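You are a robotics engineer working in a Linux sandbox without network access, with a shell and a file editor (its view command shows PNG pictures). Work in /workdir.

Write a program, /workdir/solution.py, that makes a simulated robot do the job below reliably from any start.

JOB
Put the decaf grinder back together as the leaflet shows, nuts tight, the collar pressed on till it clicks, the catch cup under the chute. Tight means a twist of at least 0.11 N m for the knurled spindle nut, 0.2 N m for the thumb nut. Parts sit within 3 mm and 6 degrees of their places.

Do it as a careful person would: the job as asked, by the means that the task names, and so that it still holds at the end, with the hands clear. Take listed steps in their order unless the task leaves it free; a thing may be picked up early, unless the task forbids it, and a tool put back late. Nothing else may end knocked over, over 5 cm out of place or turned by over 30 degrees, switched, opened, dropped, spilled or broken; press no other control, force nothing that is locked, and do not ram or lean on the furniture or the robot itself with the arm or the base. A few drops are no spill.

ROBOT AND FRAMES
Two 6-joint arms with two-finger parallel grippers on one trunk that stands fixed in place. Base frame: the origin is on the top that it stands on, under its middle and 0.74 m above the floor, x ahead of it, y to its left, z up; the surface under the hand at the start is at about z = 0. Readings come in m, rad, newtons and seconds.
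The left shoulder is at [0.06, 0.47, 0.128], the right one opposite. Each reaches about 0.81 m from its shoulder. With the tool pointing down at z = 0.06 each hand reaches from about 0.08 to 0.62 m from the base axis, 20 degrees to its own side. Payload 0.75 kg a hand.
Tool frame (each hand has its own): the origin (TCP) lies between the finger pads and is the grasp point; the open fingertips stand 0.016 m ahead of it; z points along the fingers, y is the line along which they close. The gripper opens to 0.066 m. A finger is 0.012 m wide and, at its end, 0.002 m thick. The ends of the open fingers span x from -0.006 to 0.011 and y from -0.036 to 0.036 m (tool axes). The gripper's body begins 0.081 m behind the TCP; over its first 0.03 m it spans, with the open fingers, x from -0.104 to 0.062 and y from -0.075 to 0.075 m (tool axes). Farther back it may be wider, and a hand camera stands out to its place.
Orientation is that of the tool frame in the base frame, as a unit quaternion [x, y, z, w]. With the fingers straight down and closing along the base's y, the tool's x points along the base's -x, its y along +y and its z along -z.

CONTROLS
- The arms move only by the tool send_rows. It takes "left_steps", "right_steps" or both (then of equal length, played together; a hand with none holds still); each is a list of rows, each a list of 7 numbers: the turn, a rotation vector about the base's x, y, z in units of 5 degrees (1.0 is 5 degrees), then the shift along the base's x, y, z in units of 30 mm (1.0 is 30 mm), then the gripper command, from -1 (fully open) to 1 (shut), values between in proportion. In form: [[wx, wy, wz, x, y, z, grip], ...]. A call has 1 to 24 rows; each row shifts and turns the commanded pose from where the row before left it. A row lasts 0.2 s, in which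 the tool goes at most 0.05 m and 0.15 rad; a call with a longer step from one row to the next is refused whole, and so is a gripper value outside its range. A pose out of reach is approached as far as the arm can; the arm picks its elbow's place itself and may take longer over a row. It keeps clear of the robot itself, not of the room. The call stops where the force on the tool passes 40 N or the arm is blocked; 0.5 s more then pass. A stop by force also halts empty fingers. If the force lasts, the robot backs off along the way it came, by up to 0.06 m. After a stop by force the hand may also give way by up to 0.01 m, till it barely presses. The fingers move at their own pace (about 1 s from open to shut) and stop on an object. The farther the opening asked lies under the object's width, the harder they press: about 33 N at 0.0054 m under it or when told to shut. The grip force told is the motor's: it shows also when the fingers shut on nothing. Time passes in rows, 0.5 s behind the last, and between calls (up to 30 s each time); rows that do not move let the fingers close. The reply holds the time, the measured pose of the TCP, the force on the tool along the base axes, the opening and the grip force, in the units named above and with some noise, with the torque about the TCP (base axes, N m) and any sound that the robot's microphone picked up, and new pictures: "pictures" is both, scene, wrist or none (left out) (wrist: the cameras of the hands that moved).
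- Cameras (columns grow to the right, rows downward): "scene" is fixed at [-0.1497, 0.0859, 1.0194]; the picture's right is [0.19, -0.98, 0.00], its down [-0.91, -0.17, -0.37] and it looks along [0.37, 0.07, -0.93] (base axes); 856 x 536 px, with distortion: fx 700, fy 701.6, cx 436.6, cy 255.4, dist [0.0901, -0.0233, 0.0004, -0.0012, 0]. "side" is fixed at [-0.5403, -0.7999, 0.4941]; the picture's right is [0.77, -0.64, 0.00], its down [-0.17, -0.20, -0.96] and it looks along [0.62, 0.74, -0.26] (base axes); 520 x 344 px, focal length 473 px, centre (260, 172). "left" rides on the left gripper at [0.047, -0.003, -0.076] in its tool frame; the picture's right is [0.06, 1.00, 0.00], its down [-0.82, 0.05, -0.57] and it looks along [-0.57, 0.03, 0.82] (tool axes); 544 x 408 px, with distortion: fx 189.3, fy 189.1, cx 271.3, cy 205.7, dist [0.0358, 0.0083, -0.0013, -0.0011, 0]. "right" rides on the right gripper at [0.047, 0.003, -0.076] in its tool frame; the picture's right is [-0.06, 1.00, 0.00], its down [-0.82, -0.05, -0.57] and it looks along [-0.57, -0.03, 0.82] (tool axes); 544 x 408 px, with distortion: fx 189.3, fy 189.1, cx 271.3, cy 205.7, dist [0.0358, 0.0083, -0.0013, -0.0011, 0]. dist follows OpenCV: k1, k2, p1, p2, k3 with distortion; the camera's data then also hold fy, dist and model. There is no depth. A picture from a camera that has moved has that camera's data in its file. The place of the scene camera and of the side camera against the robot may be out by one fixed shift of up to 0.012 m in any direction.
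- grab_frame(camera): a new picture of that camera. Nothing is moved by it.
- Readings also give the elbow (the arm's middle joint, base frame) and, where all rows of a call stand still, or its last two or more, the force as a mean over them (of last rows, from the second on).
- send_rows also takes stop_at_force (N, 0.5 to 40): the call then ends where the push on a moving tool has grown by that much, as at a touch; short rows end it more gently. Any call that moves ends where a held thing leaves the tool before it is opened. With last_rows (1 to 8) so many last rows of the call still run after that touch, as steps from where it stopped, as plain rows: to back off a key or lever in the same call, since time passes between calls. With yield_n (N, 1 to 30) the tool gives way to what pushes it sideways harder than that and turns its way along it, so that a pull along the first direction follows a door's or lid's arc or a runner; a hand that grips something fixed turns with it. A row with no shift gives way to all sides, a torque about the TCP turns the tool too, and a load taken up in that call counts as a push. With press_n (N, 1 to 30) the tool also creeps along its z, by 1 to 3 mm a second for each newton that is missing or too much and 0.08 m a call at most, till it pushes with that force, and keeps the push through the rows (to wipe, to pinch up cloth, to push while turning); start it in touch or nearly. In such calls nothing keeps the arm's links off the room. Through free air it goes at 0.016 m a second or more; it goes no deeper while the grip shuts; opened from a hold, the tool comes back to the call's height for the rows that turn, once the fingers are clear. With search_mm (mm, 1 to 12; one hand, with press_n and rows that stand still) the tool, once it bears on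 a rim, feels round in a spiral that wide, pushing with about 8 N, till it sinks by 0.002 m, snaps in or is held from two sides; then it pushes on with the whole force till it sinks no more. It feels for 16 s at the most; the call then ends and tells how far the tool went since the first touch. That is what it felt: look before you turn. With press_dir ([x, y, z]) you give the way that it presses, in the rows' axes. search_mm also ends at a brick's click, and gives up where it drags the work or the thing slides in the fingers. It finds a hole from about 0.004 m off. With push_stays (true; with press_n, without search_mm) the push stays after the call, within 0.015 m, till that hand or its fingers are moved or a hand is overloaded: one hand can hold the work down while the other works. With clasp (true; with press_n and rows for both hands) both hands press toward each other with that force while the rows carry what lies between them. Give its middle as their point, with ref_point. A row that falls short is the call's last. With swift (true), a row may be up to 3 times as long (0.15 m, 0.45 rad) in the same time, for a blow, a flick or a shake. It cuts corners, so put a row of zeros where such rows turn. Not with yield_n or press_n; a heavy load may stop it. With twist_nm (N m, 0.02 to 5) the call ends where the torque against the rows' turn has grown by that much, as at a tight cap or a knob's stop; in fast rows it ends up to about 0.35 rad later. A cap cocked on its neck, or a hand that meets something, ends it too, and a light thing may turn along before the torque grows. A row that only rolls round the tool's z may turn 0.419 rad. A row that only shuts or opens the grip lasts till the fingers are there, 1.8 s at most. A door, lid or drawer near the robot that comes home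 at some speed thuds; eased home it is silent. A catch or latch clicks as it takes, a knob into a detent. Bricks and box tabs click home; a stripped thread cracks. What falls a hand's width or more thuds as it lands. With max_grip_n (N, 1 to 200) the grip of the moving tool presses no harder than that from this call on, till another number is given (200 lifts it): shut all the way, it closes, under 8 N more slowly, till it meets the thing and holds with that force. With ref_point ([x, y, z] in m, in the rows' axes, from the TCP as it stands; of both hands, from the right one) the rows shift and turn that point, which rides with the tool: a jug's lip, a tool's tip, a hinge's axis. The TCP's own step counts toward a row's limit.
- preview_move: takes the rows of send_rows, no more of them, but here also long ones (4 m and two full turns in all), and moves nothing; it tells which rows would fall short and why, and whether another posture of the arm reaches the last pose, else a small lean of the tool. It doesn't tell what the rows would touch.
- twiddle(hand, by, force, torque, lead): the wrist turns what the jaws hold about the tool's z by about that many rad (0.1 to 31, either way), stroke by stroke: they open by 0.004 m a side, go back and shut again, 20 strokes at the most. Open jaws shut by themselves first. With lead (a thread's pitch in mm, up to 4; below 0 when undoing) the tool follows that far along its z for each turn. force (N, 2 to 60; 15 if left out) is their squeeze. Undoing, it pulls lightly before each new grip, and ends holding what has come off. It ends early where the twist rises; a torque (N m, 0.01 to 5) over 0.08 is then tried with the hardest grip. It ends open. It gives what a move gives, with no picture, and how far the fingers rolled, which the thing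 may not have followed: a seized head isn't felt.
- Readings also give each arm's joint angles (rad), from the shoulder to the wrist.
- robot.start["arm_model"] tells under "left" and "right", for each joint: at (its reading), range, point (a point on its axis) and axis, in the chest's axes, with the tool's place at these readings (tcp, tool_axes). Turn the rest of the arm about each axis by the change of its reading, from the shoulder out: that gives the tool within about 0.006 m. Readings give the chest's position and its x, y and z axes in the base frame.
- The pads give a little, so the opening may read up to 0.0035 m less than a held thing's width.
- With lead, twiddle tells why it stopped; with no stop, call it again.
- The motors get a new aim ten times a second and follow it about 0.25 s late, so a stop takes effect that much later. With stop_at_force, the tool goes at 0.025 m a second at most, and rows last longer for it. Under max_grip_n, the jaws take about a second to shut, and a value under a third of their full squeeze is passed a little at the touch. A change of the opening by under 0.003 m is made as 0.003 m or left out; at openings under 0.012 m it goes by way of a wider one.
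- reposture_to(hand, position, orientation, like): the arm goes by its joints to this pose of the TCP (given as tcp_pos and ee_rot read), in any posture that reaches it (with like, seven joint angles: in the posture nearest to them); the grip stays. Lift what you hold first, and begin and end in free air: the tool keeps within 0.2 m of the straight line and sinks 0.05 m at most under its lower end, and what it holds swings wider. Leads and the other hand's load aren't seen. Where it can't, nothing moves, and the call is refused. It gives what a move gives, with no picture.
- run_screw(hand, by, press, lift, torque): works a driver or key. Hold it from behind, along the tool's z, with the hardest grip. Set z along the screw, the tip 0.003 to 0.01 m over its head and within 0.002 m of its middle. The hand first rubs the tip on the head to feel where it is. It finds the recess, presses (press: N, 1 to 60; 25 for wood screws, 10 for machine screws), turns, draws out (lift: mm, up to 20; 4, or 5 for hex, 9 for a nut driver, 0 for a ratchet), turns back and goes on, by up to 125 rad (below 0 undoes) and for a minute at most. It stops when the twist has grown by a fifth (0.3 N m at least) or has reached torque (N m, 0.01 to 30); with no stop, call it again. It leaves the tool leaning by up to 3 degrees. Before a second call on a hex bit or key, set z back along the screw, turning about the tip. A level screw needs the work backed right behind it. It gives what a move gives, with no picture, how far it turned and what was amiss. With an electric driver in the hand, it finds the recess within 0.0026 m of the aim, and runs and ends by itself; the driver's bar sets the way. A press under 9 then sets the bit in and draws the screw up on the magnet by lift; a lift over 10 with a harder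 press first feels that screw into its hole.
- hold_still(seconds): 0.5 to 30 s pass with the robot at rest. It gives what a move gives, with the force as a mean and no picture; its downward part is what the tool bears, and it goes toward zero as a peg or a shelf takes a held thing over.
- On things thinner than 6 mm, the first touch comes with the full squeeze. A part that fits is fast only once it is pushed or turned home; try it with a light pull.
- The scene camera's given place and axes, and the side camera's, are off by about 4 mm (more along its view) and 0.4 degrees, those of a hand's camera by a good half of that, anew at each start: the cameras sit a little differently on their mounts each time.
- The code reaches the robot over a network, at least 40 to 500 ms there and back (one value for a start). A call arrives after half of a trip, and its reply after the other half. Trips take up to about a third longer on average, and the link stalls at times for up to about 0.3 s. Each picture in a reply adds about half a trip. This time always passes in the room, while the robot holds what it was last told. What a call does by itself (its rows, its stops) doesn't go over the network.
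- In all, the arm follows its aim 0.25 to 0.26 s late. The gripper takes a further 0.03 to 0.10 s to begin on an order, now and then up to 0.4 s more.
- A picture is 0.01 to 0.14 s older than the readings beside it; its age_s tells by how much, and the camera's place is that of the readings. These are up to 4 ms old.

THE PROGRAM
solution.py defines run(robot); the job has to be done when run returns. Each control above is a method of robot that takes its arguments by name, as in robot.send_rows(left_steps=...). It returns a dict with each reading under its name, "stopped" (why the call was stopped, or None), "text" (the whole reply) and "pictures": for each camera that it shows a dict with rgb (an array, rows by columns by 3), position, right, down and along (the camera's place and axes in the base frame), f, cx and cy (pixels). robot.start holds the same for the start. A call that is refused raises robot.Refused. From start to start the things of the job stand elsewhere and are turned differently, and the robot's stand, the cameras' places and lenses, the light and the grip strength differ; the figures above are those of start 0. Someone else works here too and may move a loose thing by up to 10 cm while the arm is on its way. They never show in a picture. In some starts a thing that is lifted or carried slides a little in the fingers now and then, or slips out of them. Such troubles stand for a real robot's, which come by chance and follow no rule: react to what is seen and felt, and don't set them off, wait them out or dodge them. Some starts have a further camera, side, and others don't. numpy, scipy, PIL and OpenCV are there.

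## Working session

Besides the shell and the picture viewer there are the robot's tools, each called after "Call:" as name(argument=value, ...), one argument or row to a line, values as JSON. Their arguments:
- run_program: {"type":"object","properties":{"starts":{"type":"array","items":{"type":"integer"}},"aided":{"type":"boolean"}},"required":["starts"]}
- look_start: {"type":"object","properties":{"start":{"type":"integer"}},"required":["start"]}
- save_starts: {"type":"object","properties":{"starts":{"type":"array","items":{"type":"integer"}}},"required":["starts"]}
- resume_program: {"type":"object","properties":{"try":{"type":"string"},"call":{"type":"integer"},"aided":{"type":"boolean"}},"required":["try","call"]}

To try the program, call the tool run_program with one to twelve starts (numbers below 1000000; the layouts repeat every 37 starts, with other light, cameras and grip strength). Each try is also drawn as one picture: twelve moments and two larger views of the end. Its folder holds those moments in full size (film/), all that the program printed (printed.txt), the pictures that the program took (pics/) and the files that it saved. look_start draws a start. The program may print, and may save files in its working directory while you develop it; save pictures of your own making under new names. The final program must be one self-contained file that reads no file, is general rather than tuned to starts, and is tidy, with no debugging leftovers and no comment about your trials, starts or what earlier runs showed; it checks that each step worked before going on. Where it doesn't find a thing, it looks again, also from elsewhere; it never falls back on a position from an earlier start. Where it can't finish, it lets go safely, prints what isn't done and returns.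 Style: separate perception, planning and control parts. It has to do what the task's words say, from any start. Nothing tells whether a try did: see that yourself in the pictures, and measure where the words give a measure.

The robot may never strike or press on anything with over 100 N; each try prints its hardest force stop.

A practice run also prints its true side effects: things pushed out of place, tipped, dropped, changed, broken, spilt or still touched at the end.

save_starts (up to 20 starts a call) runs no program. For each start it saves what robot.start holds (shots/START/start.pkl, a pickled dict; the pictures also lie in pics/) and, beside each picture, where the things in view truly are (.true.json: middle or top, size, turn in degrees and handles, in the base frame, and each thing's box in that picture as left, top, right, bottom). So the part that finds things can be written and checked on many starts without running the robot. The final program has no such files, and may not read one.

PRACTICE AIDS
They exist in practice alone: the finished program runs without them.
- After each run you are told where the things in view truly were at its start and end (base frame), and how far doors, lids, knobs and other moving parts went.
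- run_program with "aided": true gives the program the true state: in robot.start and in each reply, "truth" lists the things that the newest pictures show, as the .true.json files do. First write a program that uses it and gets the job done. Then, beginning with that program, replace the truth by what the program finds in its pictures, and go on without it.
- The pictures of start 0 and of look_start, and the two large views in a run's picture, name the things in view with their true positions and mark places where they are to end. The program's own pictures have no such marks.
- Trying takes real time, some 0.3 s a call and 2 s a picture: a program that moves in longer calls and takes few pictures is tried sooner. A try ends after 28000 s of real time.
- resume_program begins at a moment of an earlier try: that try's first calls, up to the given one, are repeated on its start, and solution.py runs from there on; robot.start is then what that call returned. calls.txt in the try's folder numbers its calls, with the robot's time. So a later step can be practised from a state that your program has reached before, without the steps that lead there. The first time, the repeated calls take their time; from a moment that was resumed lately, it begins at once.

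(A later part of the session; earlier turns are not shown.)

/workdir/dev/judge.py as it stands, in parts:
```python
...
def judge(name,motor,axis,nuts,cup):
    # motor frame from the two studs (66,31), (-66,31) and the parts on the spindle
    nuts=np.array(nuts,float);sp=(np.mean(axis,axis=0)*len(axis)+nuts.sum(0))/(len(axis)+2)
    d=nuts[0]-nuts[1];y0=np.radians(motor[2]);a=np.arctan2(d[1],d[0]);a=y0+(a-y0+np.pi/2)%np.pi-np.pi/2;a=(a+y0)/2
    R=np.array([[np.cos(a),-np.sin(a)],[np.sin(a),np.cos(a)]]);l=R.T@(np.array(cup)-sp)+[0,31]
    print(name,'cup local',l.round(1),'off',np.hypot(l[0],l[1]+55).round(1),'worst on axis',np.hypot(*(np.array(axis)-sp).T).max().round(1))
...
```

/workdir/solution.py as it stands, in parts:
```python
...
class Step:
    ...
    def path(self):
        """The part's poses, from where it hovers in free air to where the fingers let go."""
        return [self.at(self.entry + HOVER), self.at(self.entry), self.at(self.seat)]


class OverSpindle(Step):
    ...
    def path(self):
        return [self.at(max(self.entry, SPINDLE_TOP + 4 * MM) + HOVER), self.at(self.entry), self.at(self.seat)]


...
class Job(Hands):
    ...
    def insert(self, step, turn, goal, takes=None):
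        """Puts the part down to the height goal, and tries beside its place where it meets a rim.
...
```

Call:
run_program(
  starts=[904105,938419,296749,509639,993212,555795,380686,520444,863797,541104,339668,183930],
  aided=false,
)

```text
start 904105: the program ran to its end; ended at 1625 s after 920 calls; force stops 0; side effects: none; picture: runs/071_start904105/film.png
truly, at the start (base frame, m): grinder motor middle [0.386, 0.152, 0.078], turned 95.0 degrees; brass bearing middle [0.235, 0.521, 0.004], turned -61.0 degrees; sweeper middle [0.235, 0.237, 0.005], turned 87.0 degrees; cone burr middle [0.163, 0.287, 0.01], turned 77.0 degrees; red bush middle [0.222, 0.379, 0.005], turned -157.0 degrees; burr housing middle [0.442, 0.443, 0.017], turned -98.0 degrees; ring burr middle [0.329, -0.054, 0.014], turned -129.0 degrees; bean hopper middle [0.611, -0.004, 0.038], turned -142.0 degrees; knobbed lid middle [0.189, 0.144, 0.014], turned -167.0 degrees; catch cup middle [0.226, -0.18, 0.029], turned -172.0 degrees; knurled spindle nut middle [0.145, 0.222, 0.006], turned 37.0 degrees; thumb nut middle [0.361, 0.351, 0.007], turned -177.0 degrees; thumb nut middle [0.076, -0.033, 0.007], turned 131.0 degrees; grind collar middle [0.436, -0.159, 0.015], turned -157.0 degrees; tap handle middle [0.335, -0.43, 0.07], turned 90.0 degrees; tap handle middle [0.395, -0.43, 0.07], turned 90.0 degrees
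truly, at the end (base frame, m): grinder motor middle [0.385, 0.152, 0.078], turned 95.0 degrees; brass bearing middle [0.354, 0.148, 0.104], turned -111.0 degrees; sweeper middle [0.354, 0.148, 0.112], turned 56.0 degrees; cone burr middle [0.354, 0.149, 0.127], turned 105.0 degrees; red bush middle [0.354, 0.149, 0.141], turned -171.0 degrees; burr housing middle [0.354, 0.149, 0.117], turned -85.0 degrees; ring burr middle [0.354, 0.15, 0.128], turned -110.0 degrees; bean hopper middle [0.353, 0.148, 0.183], turned 18.0 degrees; knobbed lid middle [0.352, 0.148, 0.227], turned -146.0 degrees; catch cup middle [0.438, 0.158, 0.041], turned -75.0 degrees; knurled spindle nut middle [0.354, 0.149, 0.153], turned 98.0 degrees; thumb nut middle [0.36, 0.083, 0.115], turned -94.0 degrees; thumb nut middle [0.348, 0.214, 0.115], turned -49.0 degrees; grind collar middle [0.354, 0.149, 0.141], turned -92.0 degrees; tap handle middle [0.275, -0.43, 0.07], turned 90.0 degrees; tap handle middle [0.335, -0.43, 0.07], turned 90.0 degrees
Trying again: the red bush is not where it was seen.
Trying again: the fingers do not find the thumb nut on its post.
The grinder is back together.

start 938419: the program ran to its end; ended at 1190 s after 815 calls; force stops 0; side effects: none; picture: runs/071_start938419/film.png
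truly, at the start (base frame, m): grinder motor middle [0.34, 0.217, 0.078], turned -91.0 degrees; brass bearing middle [0.229, 0.371, 0.004], turned 120.0 degrees; sweeper middle [0.191, 0.472, 0.005], turned 157.0 degrees; cone burr middle [0.249, 0.013, 0.01], turned 72.0 degrees; red bush middle [0.111, 0.612, 0.005], turned 102.0 degrees; burr housing middle [0.368, 0.441, 0.017], turned -42.0 degrees; ring burr middle [0.224, -0.218, 0.014], turned 124.0 degrees; bean hopper middle [0.453, -0.019, 0.038], turned 83.0 degrees; knobbed lid middle [0.254, -0.071, 0.014], turned 174.0 degrees; catch cup middle [0.562, -0.05, 0.029], turned 38.0 degrees; knurled spindle nut middle [0.25, 0.423, 0.006], turned -152.0 degrees; thumb nut middle [0.132, 0.183, 0.007], turned 136.0 degrees; thumb nut middle [0.121, 0.02, 0.007], turned 74.0 degrees; grind collar middle [0.088, -0.081, 0.015], turned 155.0 degrees; grinder leaflet middle [0.572, 0.298, 0.133], turned -87.0 degrees; tap handle middle [0.345, -0.38, 0.07], turned 90.0 degrees
truly, at the end (base frame, m): grinder motor middle [0.338, 0.219, 0.078], turned -92.0 degrees; brass bearing middle [0.369, 0.218, 0.104], turned 147.0 degrees; sweeper middle [0.369, 0.219, 0.112], turned 43.0 degrees; cone burr middle [0.369, 0.218, 0.127], turned 100.0 degrees; burr housing middle [0.369, 0.218, 0.117], turned -92.0 degrees; ring burr middle [0.37, 0.218, 0.128], turned 167.0 degrees; bean hopper middle [0.368, 0.218, 0.183], turned 96.0 degrees; knobbed lid middle [0.368, 0.218, 0.227], turned -157.0 degrees; catch cup middle [0.283, 0.222, 0.041], turned 36.0 degrees; knurled spindle nut middle [0.369, 0.218, 0.153], turned 174.0 degrees; thumb nut middle [0.37, 0.284, 0.115], turned -93.0 degrees; thumb nut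 middle [0.367, 0.152, 0.115], turned 99.0 degrees; grind collar middle [0.369, 0.218, 0.141], turned 168.0 degrees; tap handle middle [0.225, -0.38, 0.07], turned 90.0 degrees; tap handle middle [0.285, -0.38, 0.07], turned 90.0 degrees; tap handle middle [0.345, -0.38, 0.07], turned 90.0 degrees
The grinder is back together.

start 296749: the program ran to its end; ended at 1180 s after 824 calls; force stops 0; side effects: none; picture: runs/071_start296749/film.png
truly, at the start (base frame, m): grinder motor middle [0.313, 0.128, 0.078], turned -6.0 degrees; brass bearing middle [0.197, 0.284, 0.004], turned 148.0 degrees; sweeper middle [0.357, 0.486, 0.005], turned -135.0 degrees; cone burr middle [0.228, 0.373, 0.01], turned 159.0 degrees; red bush middle [0.097, 0.148, 0.005], turned -24.0 degrees; burr housing middle [0.39, 0.348, 0.017], turned -94.0 degrees; ring burr middle [0.436, -0.055, 0.014], turned 100.0 degrees; bean hopper middle [0.526, -0.078, 0.038], turned 168.0 degrees; knobbed lid middle [0.105, -0.109, 0.014], turned -148.0 degrees; catch cup middle [0.299, -0.075, 0.029], turned -27.0 degrees; knurled spindle nut middle [0.048, 0.267, 0.006], turned 67.0 degrees; thumb nut middle [0.239, -0.249, 0.007], turned -150.0 degrees; thumb nut middle [0.111, 0.057, 0.007], turned 82.0 degrees; grind collar middle [0.367, -0.222, 0.015], turned 28.0 degrees; tap handle middle [0.345, -0.48, 0.07], turned 90.0 degrees; tap handle middle [0.285, -0.48, 0.07], turned 90.0 degrees
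truly, at the end (base frame, m): grinder motor middle [0.313, 0.128, 0.078], turned -5.0 degrees; brass bearing middle [0.316, 0.159, 0.104], turned 8.0 degrees; red bush middle [0.316, 0.159, 0.141], turned -1.0 degrees; burr housing middle [0.316, 0.159, 0.117], turned 175.0 degrees; ring burr middle [0.315, 0.159, 0.128], turned -176.0 degrees; bean hopper middle [0.316, 0.159, 0.183], turned -153.0 degrees; knobbed lid middle [0.316, 0.159, 0.227], turned -109.0 degrees; catch cup middle [0.309, 0.075, 0.041], turned -179.0 degrees; knurled spindle nut middle [0.316, 0.159, 0.153], turned 120.0 degrees; thumb nut middle [0.382, 0.153, 0.115], turned -155.0 degrees; thumb nut middle [0.25, 0.165, 0.115], turned 40.0 degrees; grind collar middle [0.316, 0.159, 0.141], turned -8.0 degrees; tap handle middle [0.225, -0.48, 0.07], turned 90.0 degrees; tap handle middle [0.285, -0.48, 0.07], turned 90.0 degrees; tap handle middle [0.345, -0.48, 0.07], turned 90.0 degrees; tap lever middle [0.225, -0.54, 0.037], turned -90.0 degrees
Trying again: the sweeper is not where it was seen.
The grinder is back together.

start 509639: the program ran to its end; ended at 1268 s after 790 calls; force stops 0; side effects: none; picture: runs/071_start509639/film.png
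truly, at the start (base frame, m): grinder motor middle [0.392, 0.181, 0.078], turned -94.0 degrees; brass bearing middle [0.151, 0.138, 0.004], turned -58.0 degrees; sweeper middle [0.239, 0.157, 0.005], turned 45.0 degrees; cone burr middle [0.404, 0.332, 0.01], turned 106.0 degrees; red bush middle [0.27, 0.336, 0.005], turned 6.0 degrees; burr housing middle [0.267, 0.442, 0.017], turned 158.0 degrees; ring burr middle [0.097, 0.071, 0.014], turned -45.0 degrees; bean hopper middle [0.261, -0.245, 0.038], turned -100.0 degrees; knobbed lid middle [0.315, -0.006, 0.014], turned -103.0 degrees; catch cup middle [0.396, -0.097, 0.029], turned 15.0 degrees; knurled spindle nut middle [0.491, 0.472, 0.006], turned -82.0 degrees; thumb nut middle [0.309, -0.165, 0.007], turned 178.0 degrees; thumb nut middle [0.53, -0.015, 0.007], turned -168.0 degrees; grind collar middle [0.069, -0.144, 0.015], turned 155.0 degrees; grinder leaflet middle [0.619, 0.29, 0.133], turned -90.0 degrees; tap handle middle [0.335, -0.43, 0.07], turned 90.0 degrees
truly, at the end (base frame, m): grinder motor middle [0.392, 0.181, 0.078], turned -94.0 degrees; brass bearing middle [0.423, 0.179, 0.104], turned -31.0 degrees; sweeper middle [0.423, 0.178, 0.112], turned 56.0 degrees; red bush middle [0.423, 0.179, 0.141], turned -13.0 degrees; burr housing middle [0.422, 0.179, 0.117], turned 86.0 degrees; ring burr middle [0.423, 0.179, 0.128], turned -94.0 degrees; bean hopper middle [0.422, 0.178, 0.183], turned -30.0 degrees; knobbed lid middle [0.422, 0.178, 0.227], turned -92.0 degrees; catch cup middle [0.338, 0.185, 0.041], turned 73.0 degrees; thumb nut middle [0.418, 0.113, 0.115], turned 25.0 degrees; thumb nut middle [0.427, 0.245, 0.115], turned 54.0 degrees; grind collar middle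 [0.422, 0.179, 0.141], turned -119.0 degrees; tap handle middle [0.275, -0.43, 0.07], turned 90.0 degrees; tap handle middle [0.335, -0.43, 0.07], turned 90.0 degrees; tap handle middle [0.395, -0.43, 0.07], turned 90.0 degrees; tap lever middle [0.275, -0.49, 0.037], turned -90.0 degrees
The grinder is back together.

start 993212: the program ran to its end; ended at 1440 s after 861 calls; force stops 0; side effects: none; picture: runs/071_start993212/film.png
truly, at the start (base frame, m): grinder motor middle [0.399, 0.188, 0.078], turned -85.0 degrees; brass bearing middle [0.464, 0.339, 0.004], turned 59.0 degrees; sweeper middle [0.232, 0.295, 0.005], turned 4.0 degrees; cone burr middle [0.211, 0.411, 0.01], turned -102.0 degrees; red bush middle [0.36, 0.543, 0.005], turned -116.0 degrees; burr housing middle [0.393, 0.404, 0.017], turned 87.0 degrees; ring burr middle [0.202, 0.035, 0.014], turned -116.0 degrees; bean hopper middle [0.47, -0.016, 0.038], turned -97.0 degrees; knobbed lid middle [0.206, -0.103, 0.014], turned 168.0 degrees; catch cup middle [0.239, 0.195, 0.029], turned -41.0 degrees; knurled spindle nut middle [0.332, 0.422, 0.006], turned 23.0 degrees; thumb nut middle [0.348, -0.12, 0.007], turned 113.0 degrees; thumb nut middle [0.282, -0.127, 0.007], turned -27.0 degrees; grind collar middle [0.315, 0.017, 0.015], turned -79.0 degrees; tap handle middle [0.275, -0.43, 0.07], turned 90.0 degrees; tap handle middle [0.335, -0.43, 0.07], turned 90.0 degrees
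truly, at the end (base frame, m): grinder motor middle [0.399, 0.188, 0.078], turned -85.0 degrees; sweeper middle [0.43, 0.19, 0.112], turned 50.0 degrees; cone burr middle [0.43, 0.191, 0.127], turned -172.0 degrees; burr housing middle [0.43, 0.191, 0.117], turned 94.0 degrees; ring burr middle [0.429, 0.19, 0.128], turned -81.0 degrees; bean hopper middle [0.429, 0.19, 0.183], turned -7.0 degrees; knobbed lid middle [0.428, 0.19, 0.227], turned -157.0 degrees; catch cup middle [0.345, 0.184, 0.041], turned -155.0 degrees; knurled spindle nut middle [0.43, 0.19, 0.153], turned 31.0 degrees; thumb nut middle [0.435, 0.125, 0.115], turned -148.0 degrees; thumb nut middle [0.424, 0.256, 0.115], turned 40.0 degrees; grind collar middle [0.43, 0.191, 0.141], turned -59.0 degrees; tap handle middle [0.275, -0.43, 0.07], turned 90.0 degrees; tap handle middle [0.335, -0.43, 0.07], turned 90.0 degrees; tap handle middle [0.395, -0.43, 0.07], turned 90.0 degrees; tap lever middle [0.275, -0.49, 0.037], turned -90.0 degrees
Trying again: a part has slipped out of the left hand.
The grinder is back together.

start 555795: the program ran to its end; ended at 1428 s after 952 calls; force stops 0; side effects: none; picture: runs/071_start555795/film.png
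truly, at the start (base frame, m): grinder motor middle [0.319, 0.118, 0.078], turned -93.0 degrees; brass bearing middle [0.271, 0.365, 0.004], turned -176.0 degrees; sweeper middle [0.154, 0.369, 0.005], turned 1.0 degrees; cone burr middle [0.16, 0.155, 0.01], turned -68.0 degrees; red bush middle [0.254, 0.281, 0.005], turned 130.0 degrees; burr housing middle [0.375, 0.433, 0.017], turned 87.0 degrees; ring burr middle [0.469, -0.025, 0.014], turned -156.0 degrees; bean hopper middle [0.265, -0.054, 0.038], turned -163.0 degrees; knobbed lid middle [0.507, -0.196, 0.014], turned -4.0 degrees; catch cup middle [0.277, -0.323, 0.029], turned -62.0 degrees; knurled spindle nut middle [0.17, 0.214, 0.006], turned 129.0 degrees; thumb nut middle [0.436, -0.095, 0.007], turned 33.0 degrees; thumb nut middle [0.039, -0.225, 0.007], turned -111.0 degrees; grind collar middle [0.111, -0.016, 0.015], turned -158.0 degrees; tap handle middle [0.345, -0.48, 0.07], turned 90.0 degrees; tap handle middle [0.285, -0.48, 0.07], turned 90.0 degrees
truly, at the end (base frame, m): grinder motor middle [0.318, 0.119, 0.078], turned -92.0 degrees; brass bearing middle [0.35, 0.118, 0.104], turned 151.0 degrees; sweeper middle [0.349, 0.118, 0.112], turned -46.0 degrees; cone burr middle [0.349, 0.117, 0.127], turned -55.0 degrees; red bush middle [0.35, 0.118, 0.141], turned 97.0 degrees; burr housing middle [0.349, 0.118, 0.117], turned 87.0 degrees; ring burr middle [0.349, 0.117, 0.128], turned -84.0 degrees; bean hopper middle [0.35, 0.118, 0.183], turned -151.0 degrees; knobbed lid middle [0.35, 0.118, 0.227], turned 99.0 degrees; catch cup middle [0.265, 0.122, 0.041], turned -155.0 degrees; knurled spindle nut middle [0.349, 0.118, 0.153], turned 174.0 degrees; thumb nut middle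 [0.352, 0.184, 0.115], turned -118.0 degrees; thumb nut middle [0.346, 0.052, 0.115], turned 38.0 degrees; grind collar middle [0.349, 0.118, 0.141], turned -161.0 degrees; tap handle middle [0.225, -0.48, 0.07], turned 90.0 degrees; tap handle middle [0.285, -0.48, 0.07], turned 90.0 degrees
Trying again: the knobbed lid is not where it was seen.
The grinder is back together.

start 380686: the program ran to its end; ended at 1105 s after 782 calls; force stops 0; side effects: none; picture: runs/071_start380686/film.png
truly, at the start (base frame, m): grinder motor middle [0.312, 0.18, 0.078], turned 10.0 degrees; brass bearing middle [0.312, 0.393, 0.004], turned 140.0 degrees; sweeper middle [0.298, 0.569, 0.005], turned -59.0 degrees; cone burr middle [0.162, 0.124, 0.01], turned -164.0 degrees; red bush middle [0.072, 0.286, 0.005], turned 130.0 degrees; burr housing middle [0.394, 0.384, 0.017], turned -98.0 degrees; ring burr middle [0.115, 0.209, 0.014], turned -108.0 degrees; bean hopper middle [0.552, -0.007, 0.038], turned -157.0 degrees; knobbed lid middle [0.197, -0.044, 0.014], turned 167.0 degrees; catch cup middle [0.304, -0.206, 0.029], turned 65.0 degrees; knurled spindle nut middle [0.247, 0.42, 0.006], turned -6.0 degrees; thumb nut middle [0.214, -0.12, 0.007], turned -57.0 degrees; thumb nut middle [0.294, 0.319, 0.007], turned 35.0 degrees; grind collar middle [0.349, -0.005, 0.015], turned 102.0 degrees; tap handle middle [0.285, -0.38, 0.07], turned 90.0 degrees; tap handle middle [0.345, -0.38, 0.07], turned 90.0 degrees
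truly, at the end (base frame, m): grinder motor middle [0.311, 0.181, 0.078], turned 10.0 degrees; sweeper middle [0.306, 0.212, 0.112], turned -139.0 degrees; cone burr middle [0.307, 0.211, 0.127], turned -92.0 degrees; red bush middle [0.306, 0.211, 0.141], turned -147.0 degrees; burr housing middle [0.306, 0.212, 0.117], turned -170.0 degrees; ring burr middle [0.307, 0.212, 0.128], turned -82.0 degrees; bean hopper middle [0.306, 0.212, 0.183], turned 49.0 degrees; knobbed lid middle [0.306, 0.212, 0.227], turned -168.0 degrees; catch cup middle [0.322, 0.129, 0.041], turned -77.0 degrees; thumb nut middle [0.371, 0.223, 0.115], turned -87.0 degrees; thumb nut middle [0.241, 0.2, 0.115], turned 107.0 degrees; grind collar middle [0.306, 0.212, 0.141], turned 114.0 degrees; tap handle middle [0.225, -0.38, 0.07], turned 90.0 degrees; tap handle middle [0.285, -0.38, 0.07], turned 90.0 degrees; tap handle middle [0.345, -0.38, 0.07], turned 90.0 degrees; tap lever middle [0.225, -0.44, 0.037], turned -90.0 degrees
The grinder is back together.

start 520444: the program ran to its end; ended at 1430 s after 878 calls; force stops 0; side effects: none; picture: runs/071_start520444/film.png
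truly, at the start (base frame, m): grinder motor middle [0.342, 0.158, 0.078], turned -90.0 degrees; brass bearing middle [0.251, 0.371, 0.004], turned -10.0 degrees; sweeper middle [0.275, 0.428, 0.005], turned 105.0 degrees; cone burr middle [0.169, 0.171, 0.01], turned -99.0 degrees; red bush middle [0.183, 0.397, 0.005], turned 159.0 degrees; burr housing middle [0.438, 0.397, 0.017], turned -84.0 degrees; ring burr middle [0.522, 0.058, 0.014], turned 73.0 degrees; bean hopper middle [0.173, -0.192, 0.038], turned 158.0 degrees; knobbed lid middle [0.495, -0.124, 0.014], turned 12.0 degrees; catch cup middle [0.384, -0.006, 0.029], turned 75.0 degrees; knurled spindle nut middle [0.191, 0.453, 0.006], turned -166.0 degrees; thumb nut middle [0.306, -0.249, 0.007], turned -4.0 degrees; thumb nut middle [0.173, 0.086, 0.007], turned 2.0 degrees; grind collar middle [0.299, -0.129, 0.015], turned 8.0 degrees; tap handle middle [0.275, -0.43, 0.07], turned 90.0 degrees; tap handle middle [0.335, -0.43, 0.07], turned 90.0 degrees
truly, at the end (base frame, m): grinder motor middle [0.342, 0.159, 0.078], turned -90.0 degrees; brass bearing middle [0.373, 0.159, 0.104], turned -24.0 degrees; sweeper middle [0.373, 0.16, 0.112], turned 45.0 degrees; cone burr middle [0.373, 0.16, 0.127], turned -68.0 degrees; burr housing middle [0.373, 0.159, 0.117], turned -89.0 degrees; ring burr middle [0.373, 0.159, 0.128], turned 73.0 degrees; bean hopper middle [0.373, 0.159, 0.183], turned -97.0 degrees; knobbed lid middle [0.373, 0.16, 0.227], turned 73.0 degrees; catch cup middle [0.287, 0.16, 0.041], turned 76.0 degrees; knurled spindle nut middle [0.373, 0.159, 0.153], turned -147.0 degrees; thumb nut middle [0.373, 0.093, 0.115], turned -155.0 degrees; thumb nut middle [0.372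, 0.225, 0.115], turned 153.0 degrees; grind collar middle [0.373, 0.159, 0.141], turned 113.0 degrees; tap handle middle [0.275, -0.43, 0.07], turned 90.0 degrees; tap handle middle [0.335, -0.43, 0.07], turned 90.0 degrees; tap handle middle [0.395, -0.43, 0.07], turned 90.0 degrees
Trying again: the sweeper is not where it was seen.
The grinder is back together.

start 863797: the program ran to its end; ended at 1414 s after 1027 calls; force stops 0; side effects: none; picture: runs/071_start863797/film.png
truly, at the start (base frame, m): grinder motor middle [0.382, 0.188, 0.078], turned 178.0 degrees; brass bearing middle [0.347, 0.027, 0.004], turned 177.0 degrees; sweeper middle [0.146, 0.242, 0.005], turned 99.0 degrees; cone burr middle [0.274, 0.35, 0.01], turned -52.0 degrees; red bush middle [0.307, 0.056, 0.005], turned 176.0 degrees; burr housing middle [0.365, 0.408, 0.017], turned 92.0 degrees; ring burr middle [0.216, 0.209, 0.014], turned -23.0 degrees; bean hopper middle [0.463, -0.25, 0.038], turned -160.0 degrees; knobbed lid middle [0.351, -0.102, 0.014], turned 22.0 degrees; catch cup middle [0.603, -0.133, 0.029], turned -39.0 degrees; knurled spindle nut middle [0.254, 0.5, 0.006], turned -156.0 degrees; thumb nut middle [0.254, -0.069, 0.007], turned -123.0 degrees; thumb nut middle [0.434, -0.02, 0.007], turned -34.0 degrees; grind collar middle [0.18, -0.213, 0.015], turned 65.0 degrees; tap handle middle [0.275, -0.43, 0.07], turned 90.0 degrees; tap handle middle [0.335, -0.43, 0.07], turned 90.0 degrees
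truly, at the end (base frame, m): grinder motor middle [0.382, 0.188, 0.078], turned 178.0 degrees; brass bearing middle [0.381, 0.157, 0.104], turned -142.0 degrees; sweeper middle [0.381, 0.157, 0.112], turned 132.0 degrees; cone burr middle [0.381, 0.157, 0.127], turned -69.0 degrees; red bush middle [0.381, 0.157, 0.141], turned 37.0 degrees; burr housing middle [0.381, 0.156, 0.117], turned -2.0 degrees; ring burr middle [0.382, 0.156, 0.128], turned -10.0 degrees; bean hopper middle [0.38, 0.156, 0.183], turned -84.0 degrees; knobbed lid middle [0.38, 0.157, 0.227], turned 35.0 degrees; catch cup middle [0.384, 0.242, 0.041], turned -101.0 degrees; knurled spindle nut middle [0.381, 0.157, 0.153], turned -133.0 degrees; thumb nut middle [0.447, 0.154, 0.115], turned -61.0 degrees; thumb nut middle [0.315, 0.16, 0.115], turned 80.0 degrees; grind collar middle [0.381, 0.156, 0.141], turned 111.0 degrees; tap handle middle [0.275, -0.43, 0.07], turned 90.0 degrees; tap handle middle [0.335, -0.43, 0.07], turned 90.0 degrees
Trying again: a part has slipped out of the right hand.
The grinder is back together.

start 541104: the program ran to its end; ended at 1469 s after 897 calls; force stops 0; side effects: none; picture: runs/071_start541104/film.png
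truly, at the start (base frame, m): grinder motor middle [0.202, 0.056, 0.078], turned -88.0 degrees; brass bearing middle [0.314, 0.293, 0.004], turned 11.0 degrees; sweeper middle [0.372, 0.24, 0.005], turned 145.0 degrees; cone burr middle [0.307, 0.232, 0.01], turned -105.0 degrees; red bush middle [0.254, 0.309, 0.005], turned 78.0 degrees; burr housing middle [0.367, 0.098, 0.017], turned 91.0 degrees; ring burr middle [0.475, 0.024, 0.014], turned -16.0 degrees; bean hopper middle [0.636, 0.021, 0.038], turned -139.0 degrees; knobbed lid middle [0.533, -0.117, 0.014], turned -14.0 degrees; catch cup middle [0.325, -0.197, 0.029], turned 2.0 degrees; knurled spindle nut middle [0.262, 0.436, 0.006], turned -151.0 degrees; thumb nut middle [0.434, 0.147, 0.007], turned 109.0 degrees; thumb nut middle [0.201, -0.136, 0.007], turned 18.0 degrees; grind collar middle [0.107, -0.122, 0.015], turned -14.0 degrees; grinder leaflet middle [0.606, 0.306, 0.133], turned -93.0 degrees; tap handle middle [0.335, -0.48, 0.07], turned 90.0 degrees
truly, at the end (base frame, m): grinder motor middle [0.202, 0.055, 0.078], turned -88.0 degrees; brass bearing middle [0.234, 0.057, 0.104], turned -16.0 degrees; red bush middle [0.233, 0.056, 0.141], turned 50.0 degrees; burr housing middle [0.233, 0.057, 0.117], turned 92.0 degrees; ring burr middle [0.234, 0.056, 0.128], turned 47.0 degrees; bean hopper middle [0.234, 0.057, 0.183], turned 28.0 degrees; knobbed lid middle [0.233, 0.057, 0.227], turned -17.0 degrees; catch cup middle [0.149, 0.053, 0.041], turned 121.0 degrees; knurled spindle nut middle [0.233, 0.056, 0.153], turned -179.0 degrees; thumb nut middle [0.231, 0.122, 0.115], turned -131.0 degrees; thumb nut middle [0.235, -0.009, 0.115], turned 78.0 degrees; grind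 collar middle [0.233, 0.057, 0.141], turned 21.0 degrees; tap handle middle [0.275, -0.48, 0.07], turned 90.0 degrees; tap handle middle [0.335, -0.48, 0.07], turned 90.0 degrees; tap handle middle [0.395, -0.48, 0.07], turned 90.0 degrees; tap lever middle [0.275, -0.54, 0.037], turned -90.0 degrees
The grinder is back together.

start 339668: the program ran to its end; ended at 1010 s after 718 calls; force stops 0; side effects: none; picture: runs/071_start339668/film.png
truly, at the start (base frame, m): grinder motor middle [0.341, 0.187, 0.078], turned -98.0 degrees; brass bearing middle [0.19, 0.228, 0.004], turned -96.0 degrees; sweeper middle [0.379, 0.394, 0.005], turned -148.0 degrees; cone burr middle [0.234, 0.35, 0.01], turned -170.0 degrees; red bush middle [0.204, 0.303, 0.005], turned 62.0 degrees; burr housing middle [0.254, 0.497, 0.017], turned -8.0 degrees; ring burr middle [0.381, -0.084, 0.014], turned 45.0 degrees; bean hopper middle [0.359, -0.188, 0.038], turned -132.0 degrees; knobbed lid middle [0.244, -0.089, 0.014], turned 19.0 degrees; catch cup middle [0.105, -0.158, 0.029], turned -119.0 degrees; knurled spindle nut middle [0.376, 0.547, 0.006], turned 109.0 degrees; thumb nut middle [0.241, 0.023, 0.007], turned -38.0 degrees; thumb nut middle [0.52, -0.082, 0.007], turned 6.0 degrees; grind collar middle [0.355, 0.02, 0.015], turned 86.0 degrees; grinder leaflet middle [0.567, 0.299, 0.133], turned -89.0 degrees; tap handle middle [0.345, -0.43, 0.07], turned 90.0 degrees
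truly, at the end (base frame, m): grinder motor middle [0.34, 0.187, 0.078], turned -98.0 degrees; brass bearing middle [0.371, 0.182, 0.104], turned -89.0 degrees; sweeper middle [0.372, 0.182, 0.112], turned -129.0 degrees; cone burr middle [0.371, 0.183, 0.127], turned -132.0 degrees; burr housing middle [0.372, 0.183, 0.117], turned -98.0 degrees; ring burr middle [0.372, 0.182, 0.128], turned 66.0 degrees; bean hopper middle [0.372, 0.183, 0.183], turned -65.0 degrees; knobbed lid middle [0.372, 0.184, 0.227], turned 56.0 degrees; catch cup middle [0.288, 0.195, 0.041], turned -7.0 degrees; thumb nut middle [0.38, 0.248, 0.115], turned 86.0 degrees; thumb nut middle [0.362, 0.117, 0.115], turned -138.0 degrees; grind collar middle [0.372, 0.183, 0.141], turned 108.0 degrees; tap handle middle [0.225, -0.43, 0.07], turned 90.0 degrees; tap handle middle [0.285, -0.43, 0.07], turned 90.0 degrees; tap handle middle [0.345, -0.43, 0.07], turned 90.0 degrees; tap lever middle [0.225, -0.49, 0.037], turned -90.0 degrees
The grinder is back together.

start 183930: the program ran to its end; ended at 1048 s after 755 calls; force stops 0; side effects: none; picture: runs/071_start183930/film.png
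truly, at the start (base frame, m): grinder motor middle [0.38, 0.174, 0.078], turned -87.0 degrees; brass bearing middle [0.449, 0.426, 0.004], turned -128.0 degrees; sweeper middle [0.164, 0.165, 0.005], turned 104.0 degrees; cone burr middle [0.208, 0.251, 0.01], turned -109.0 degrees; red bush middle [0.299, 0.458, 0.005], turned -63.0 degrees; burr housing middle [0.412, 0.535, 0.017], turned -167.0 degrees; ring burr middle [0.164, -0.047, 0.014], turned 97.0 degrees; bean hopper middle [0.311, -0.017, 0.038], turned -85.0 degrees; knobbed lid middle [0.383, -0.129, 0.014], turned 35.0 degrees; catch cup middle [0.072, -0.098, 0.029], turned -136.0 degrees; knurled spindle nut middle [0.488, 0.308, 0.006], turned 52.0 degrees; thumb nut middle [0.333, 0.327, 0.007], turned -17.0 degrees; thumb nut middle [0.394, -0.026, 0.007], turned -68.0 degrees; grind collar middle [0.203, 0.036, 0.015], turned -82.0 degrees; grinder leaflet middle [0.625, 0.286, 0.133], turned -91.0 degrees; tap handle middle [0.335, -0.43, 0.07], turned 90.0 degrees
truly, at the end (base frame, m): grinder motor middle [0.38, 0.175, 0.078], turned -87.0 degrees; brass bearing middle [0.411, 0.175, 0.104], turned -171.0 degrees; sweeper middle [0.411, 0.176, 0.112], turned 137.0 degrees; cone burr middle [0.411, 0.176, 0.127], turned -93.0 degrees; red bush middle [0.411, 0.176, 0.141], turned -110.0 degrees; burr housing middle [0.411, 0.176, 0.117], turned 93.0 degrees; ring burr middle [0.411, 0.176, 0.128], turned 129.0 degrees; bean hopper middle [0.411, 0.176, 0.183], turned -68.0 degrees; knobbed lid middle [0.41, 0.176, 0.227], turned -7.0 degrees; catch cup middle [0.326, 0.173, 0.041], turned 33.0 degrees; thumb nut middle [0.408, 0.242, 0.115], turned 155.0 degrees; thumb nut middle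 [0.414, 0.11, 0.115], turned -148.0 degrees; grind collar middle [0.411, 0.176, 0.141], turned -50.0 degrees; tap handle middle [0.275, -0.43, 0.07], turned 90.0 degrees; tap handle middle [0.335, -0.43, 0.07], turned 90.0 degrees; tap handle middle [0.395, -0.43, 0.07], turned 90.0 degrees
The grinder is back together.
```

```bash
cd /workdir && cat > /tmp/j71.py <<'E'
import sys; sys.path.insert(0,'/workdir/dev')
from judge import judge
judge(904105,(385,152,95),[(354,148),(354,148),(354,149),(354,149),(354,149),(354,150),(353,148),(352,148),(354,149),(354,149)],[(360,83),(348,214)],(438,158))
judge(938419,(338,219,-92),[(369,218),(369,219),(369,218),(369,218),(370,218),(368,218),(368,218),(369,218),(369,218)],[(370,284),(367,152)],(283,222))
judge(296749,(313,128,-5),[(316,159)]*7+[(315,159)],[(382,153),(250,165)],(309,75))
judge(509639,(392,181,-94),[(423,179),(423,178),(423,179),(422,179),(423,179),(422,178),(422,178),(422,179)],[(418,113),(427,245)],(338,185))
judge(993212,(399,188,-85),[(430,190),(430,191),(430,191),(429,190),(429,190),(428,190),(430,190),(430,191)],[(435,125),(424,256)],(345,184))
judge(555795,(318,119,-92),[(350,118),(349,118),(349,117),(350,118),(349,118),(349,117),(350,118),(350,118),(349,118),(349,118)],[(352,184),(346,52)],(265,122))
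judge(380686,(311,181,10),[(306,212),(307,211),(306,211),(306,212),(307,212),(306,212),(306,212),(306,212)],[(371,223),(241,200)],(322,129))
judge(520444,(342,159,-90),[(373,159)]*6+[(373,160)]*3,[(373,93),(372,225)],(287,160))
judge(863797,(382,188,178),[(381,157)]*5+[(381,156),(382,156),(380,156),(380,157),(381,156)],[(447,154),(315,160)],(384,242))
judge(541104,(202,55,-88),[(234,57),(233,56),(233,57),(234,56),(234,57),(233,57),(233,56),(233,57)],[(231,122),(235,-9)],(149,53))
judge(339668,(340,187,-98),[(371,182),(372,182),(371,183),(372,183),(372,182),(372,183),(372,184),(372,183)],[(380,248),(362,117)],(288,195))
judge(183930,(380,175,-87),[(411,175)]+[(411,176)]*7+[(410,176)],[(408,242),(414,110)],(326,173))
E
python3 /tmp/j71.py; cmp solution.py /tmp/final_071.py && cmp solution.py runs/071_start904105/solution.py && echo "solution.py is the build that was run"; cat runs/071_*/printed.txt | sort | uniq -c; sed -n '/^class NutRunner/,/^# ====/p' solution.py | sed -n '/def wring/,$p' | head -75
```

```text
904105 cup local [  1.8 -53.7] off 2.2 worst on axis 1.9
938419 cup local [ -1.4 -54.9] off 1.4 worst on axis 1.2
296749 cup local [  0.6 -53.3] off 1.8 worst on axis 0.9
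509639 cup local [ -0.5 -53.7] off 1.3 worst on axis 0.9
993212 cup local [ -0.8 -53.7] off 1.5 worst on axis 1.6
555795 cup local [ -0.8 -53.4] off 1.7 worst on axis 0.9
380686 cup local [  1.2 -53.2] off 2.2 worst on axis 1.1
520444 cup local [ -1.1 -54.9] off 1.1 worst on axis 0.7
863797 cup local [  0.3 -54.4] off 0.7 worst on axis 1.3
541104 cup local [  0.8 -53.4] off 1.8 worst on axis 0.9
339668 cup local [ -0.7 -53.5] off 1.6 worst on axis 1.4
183930 cup local [ -1.2 -53.9] off 1.6 worst on axis 0.9
solution.py is the build that was run
     12 The grinder is back together.
      1 Trying again: a part has slipped out of the left hand.
      1 Trying again: a part has slipped out of the right hand.
      1 Trying again: the fingers do not find the thumb nut on its post.
      1 Trying again: the knobbed lid is not where it was seen.
      1 Trying again: the red bush is not where it was seen.
      2 Trying again: the sweeper is not where it was seen.
    def wring(self, wanted):
        """Turns on by little steps, till the twist is as wanted or the fingers slide. Returns the highest twist."""
        arm = self.arm
        start, twists = arm.tool[:3, 3], [0.0]
        while len(twists) < 16 and twists[-1] < wanted:
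            if self.yaw <= self.arc[1] or gap(arm.tool[:3, 3], start) >= 0.002 or self.swing(-0.05):
                break
            twists.append(arm.twist - self.idle)
        return max(twists)

    def run(self):
        """Ends with the nut tight and still in the fingers."""
        step, firm_tries, look = self.step, 0, True
        for count in range(40):
            self.regrip(look or count % 3 == 0)
            before, twist = self.turned, 0.0
            try:
                look = self.stroke()
                if look and (self.turned > self.needed - 4 or self.turned < before + 0.6):
                    twist = self.wring(step.twist + 0.1)
            except Slipped:
                look = True
            firm_tries += twist > step.twist + 0.04
            if twist > step.twist + 0.1 and not self.lean or firm_tries == 2:
                return
            if self.turned > self.needed + 15:
                break
        raise Stuck(f"the {step.kind.name} does not get tight")


# ======================================================================================================================
```

View /workdir/runs/071_start904105/film.png

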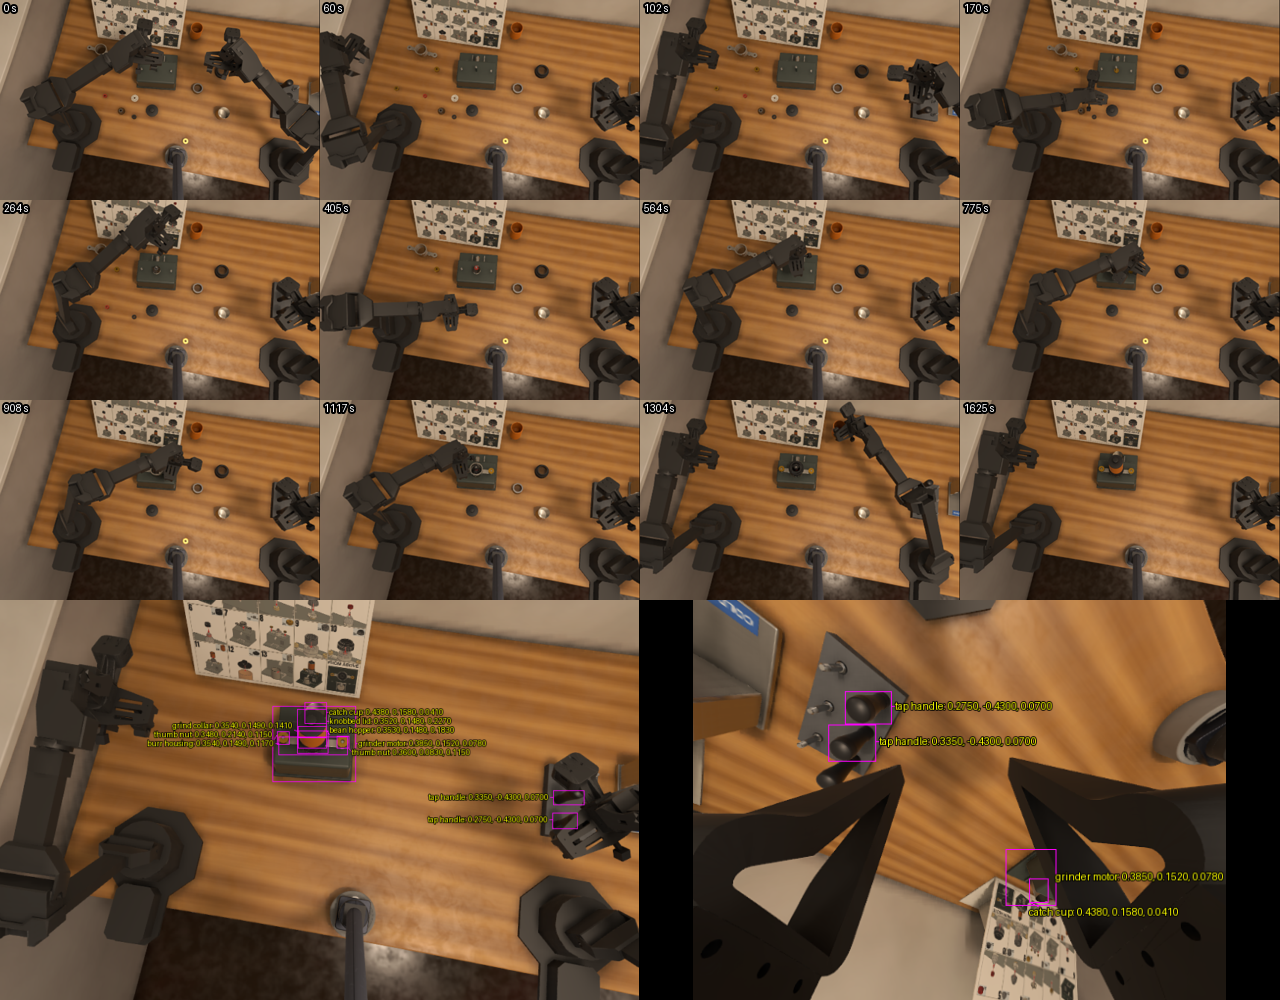

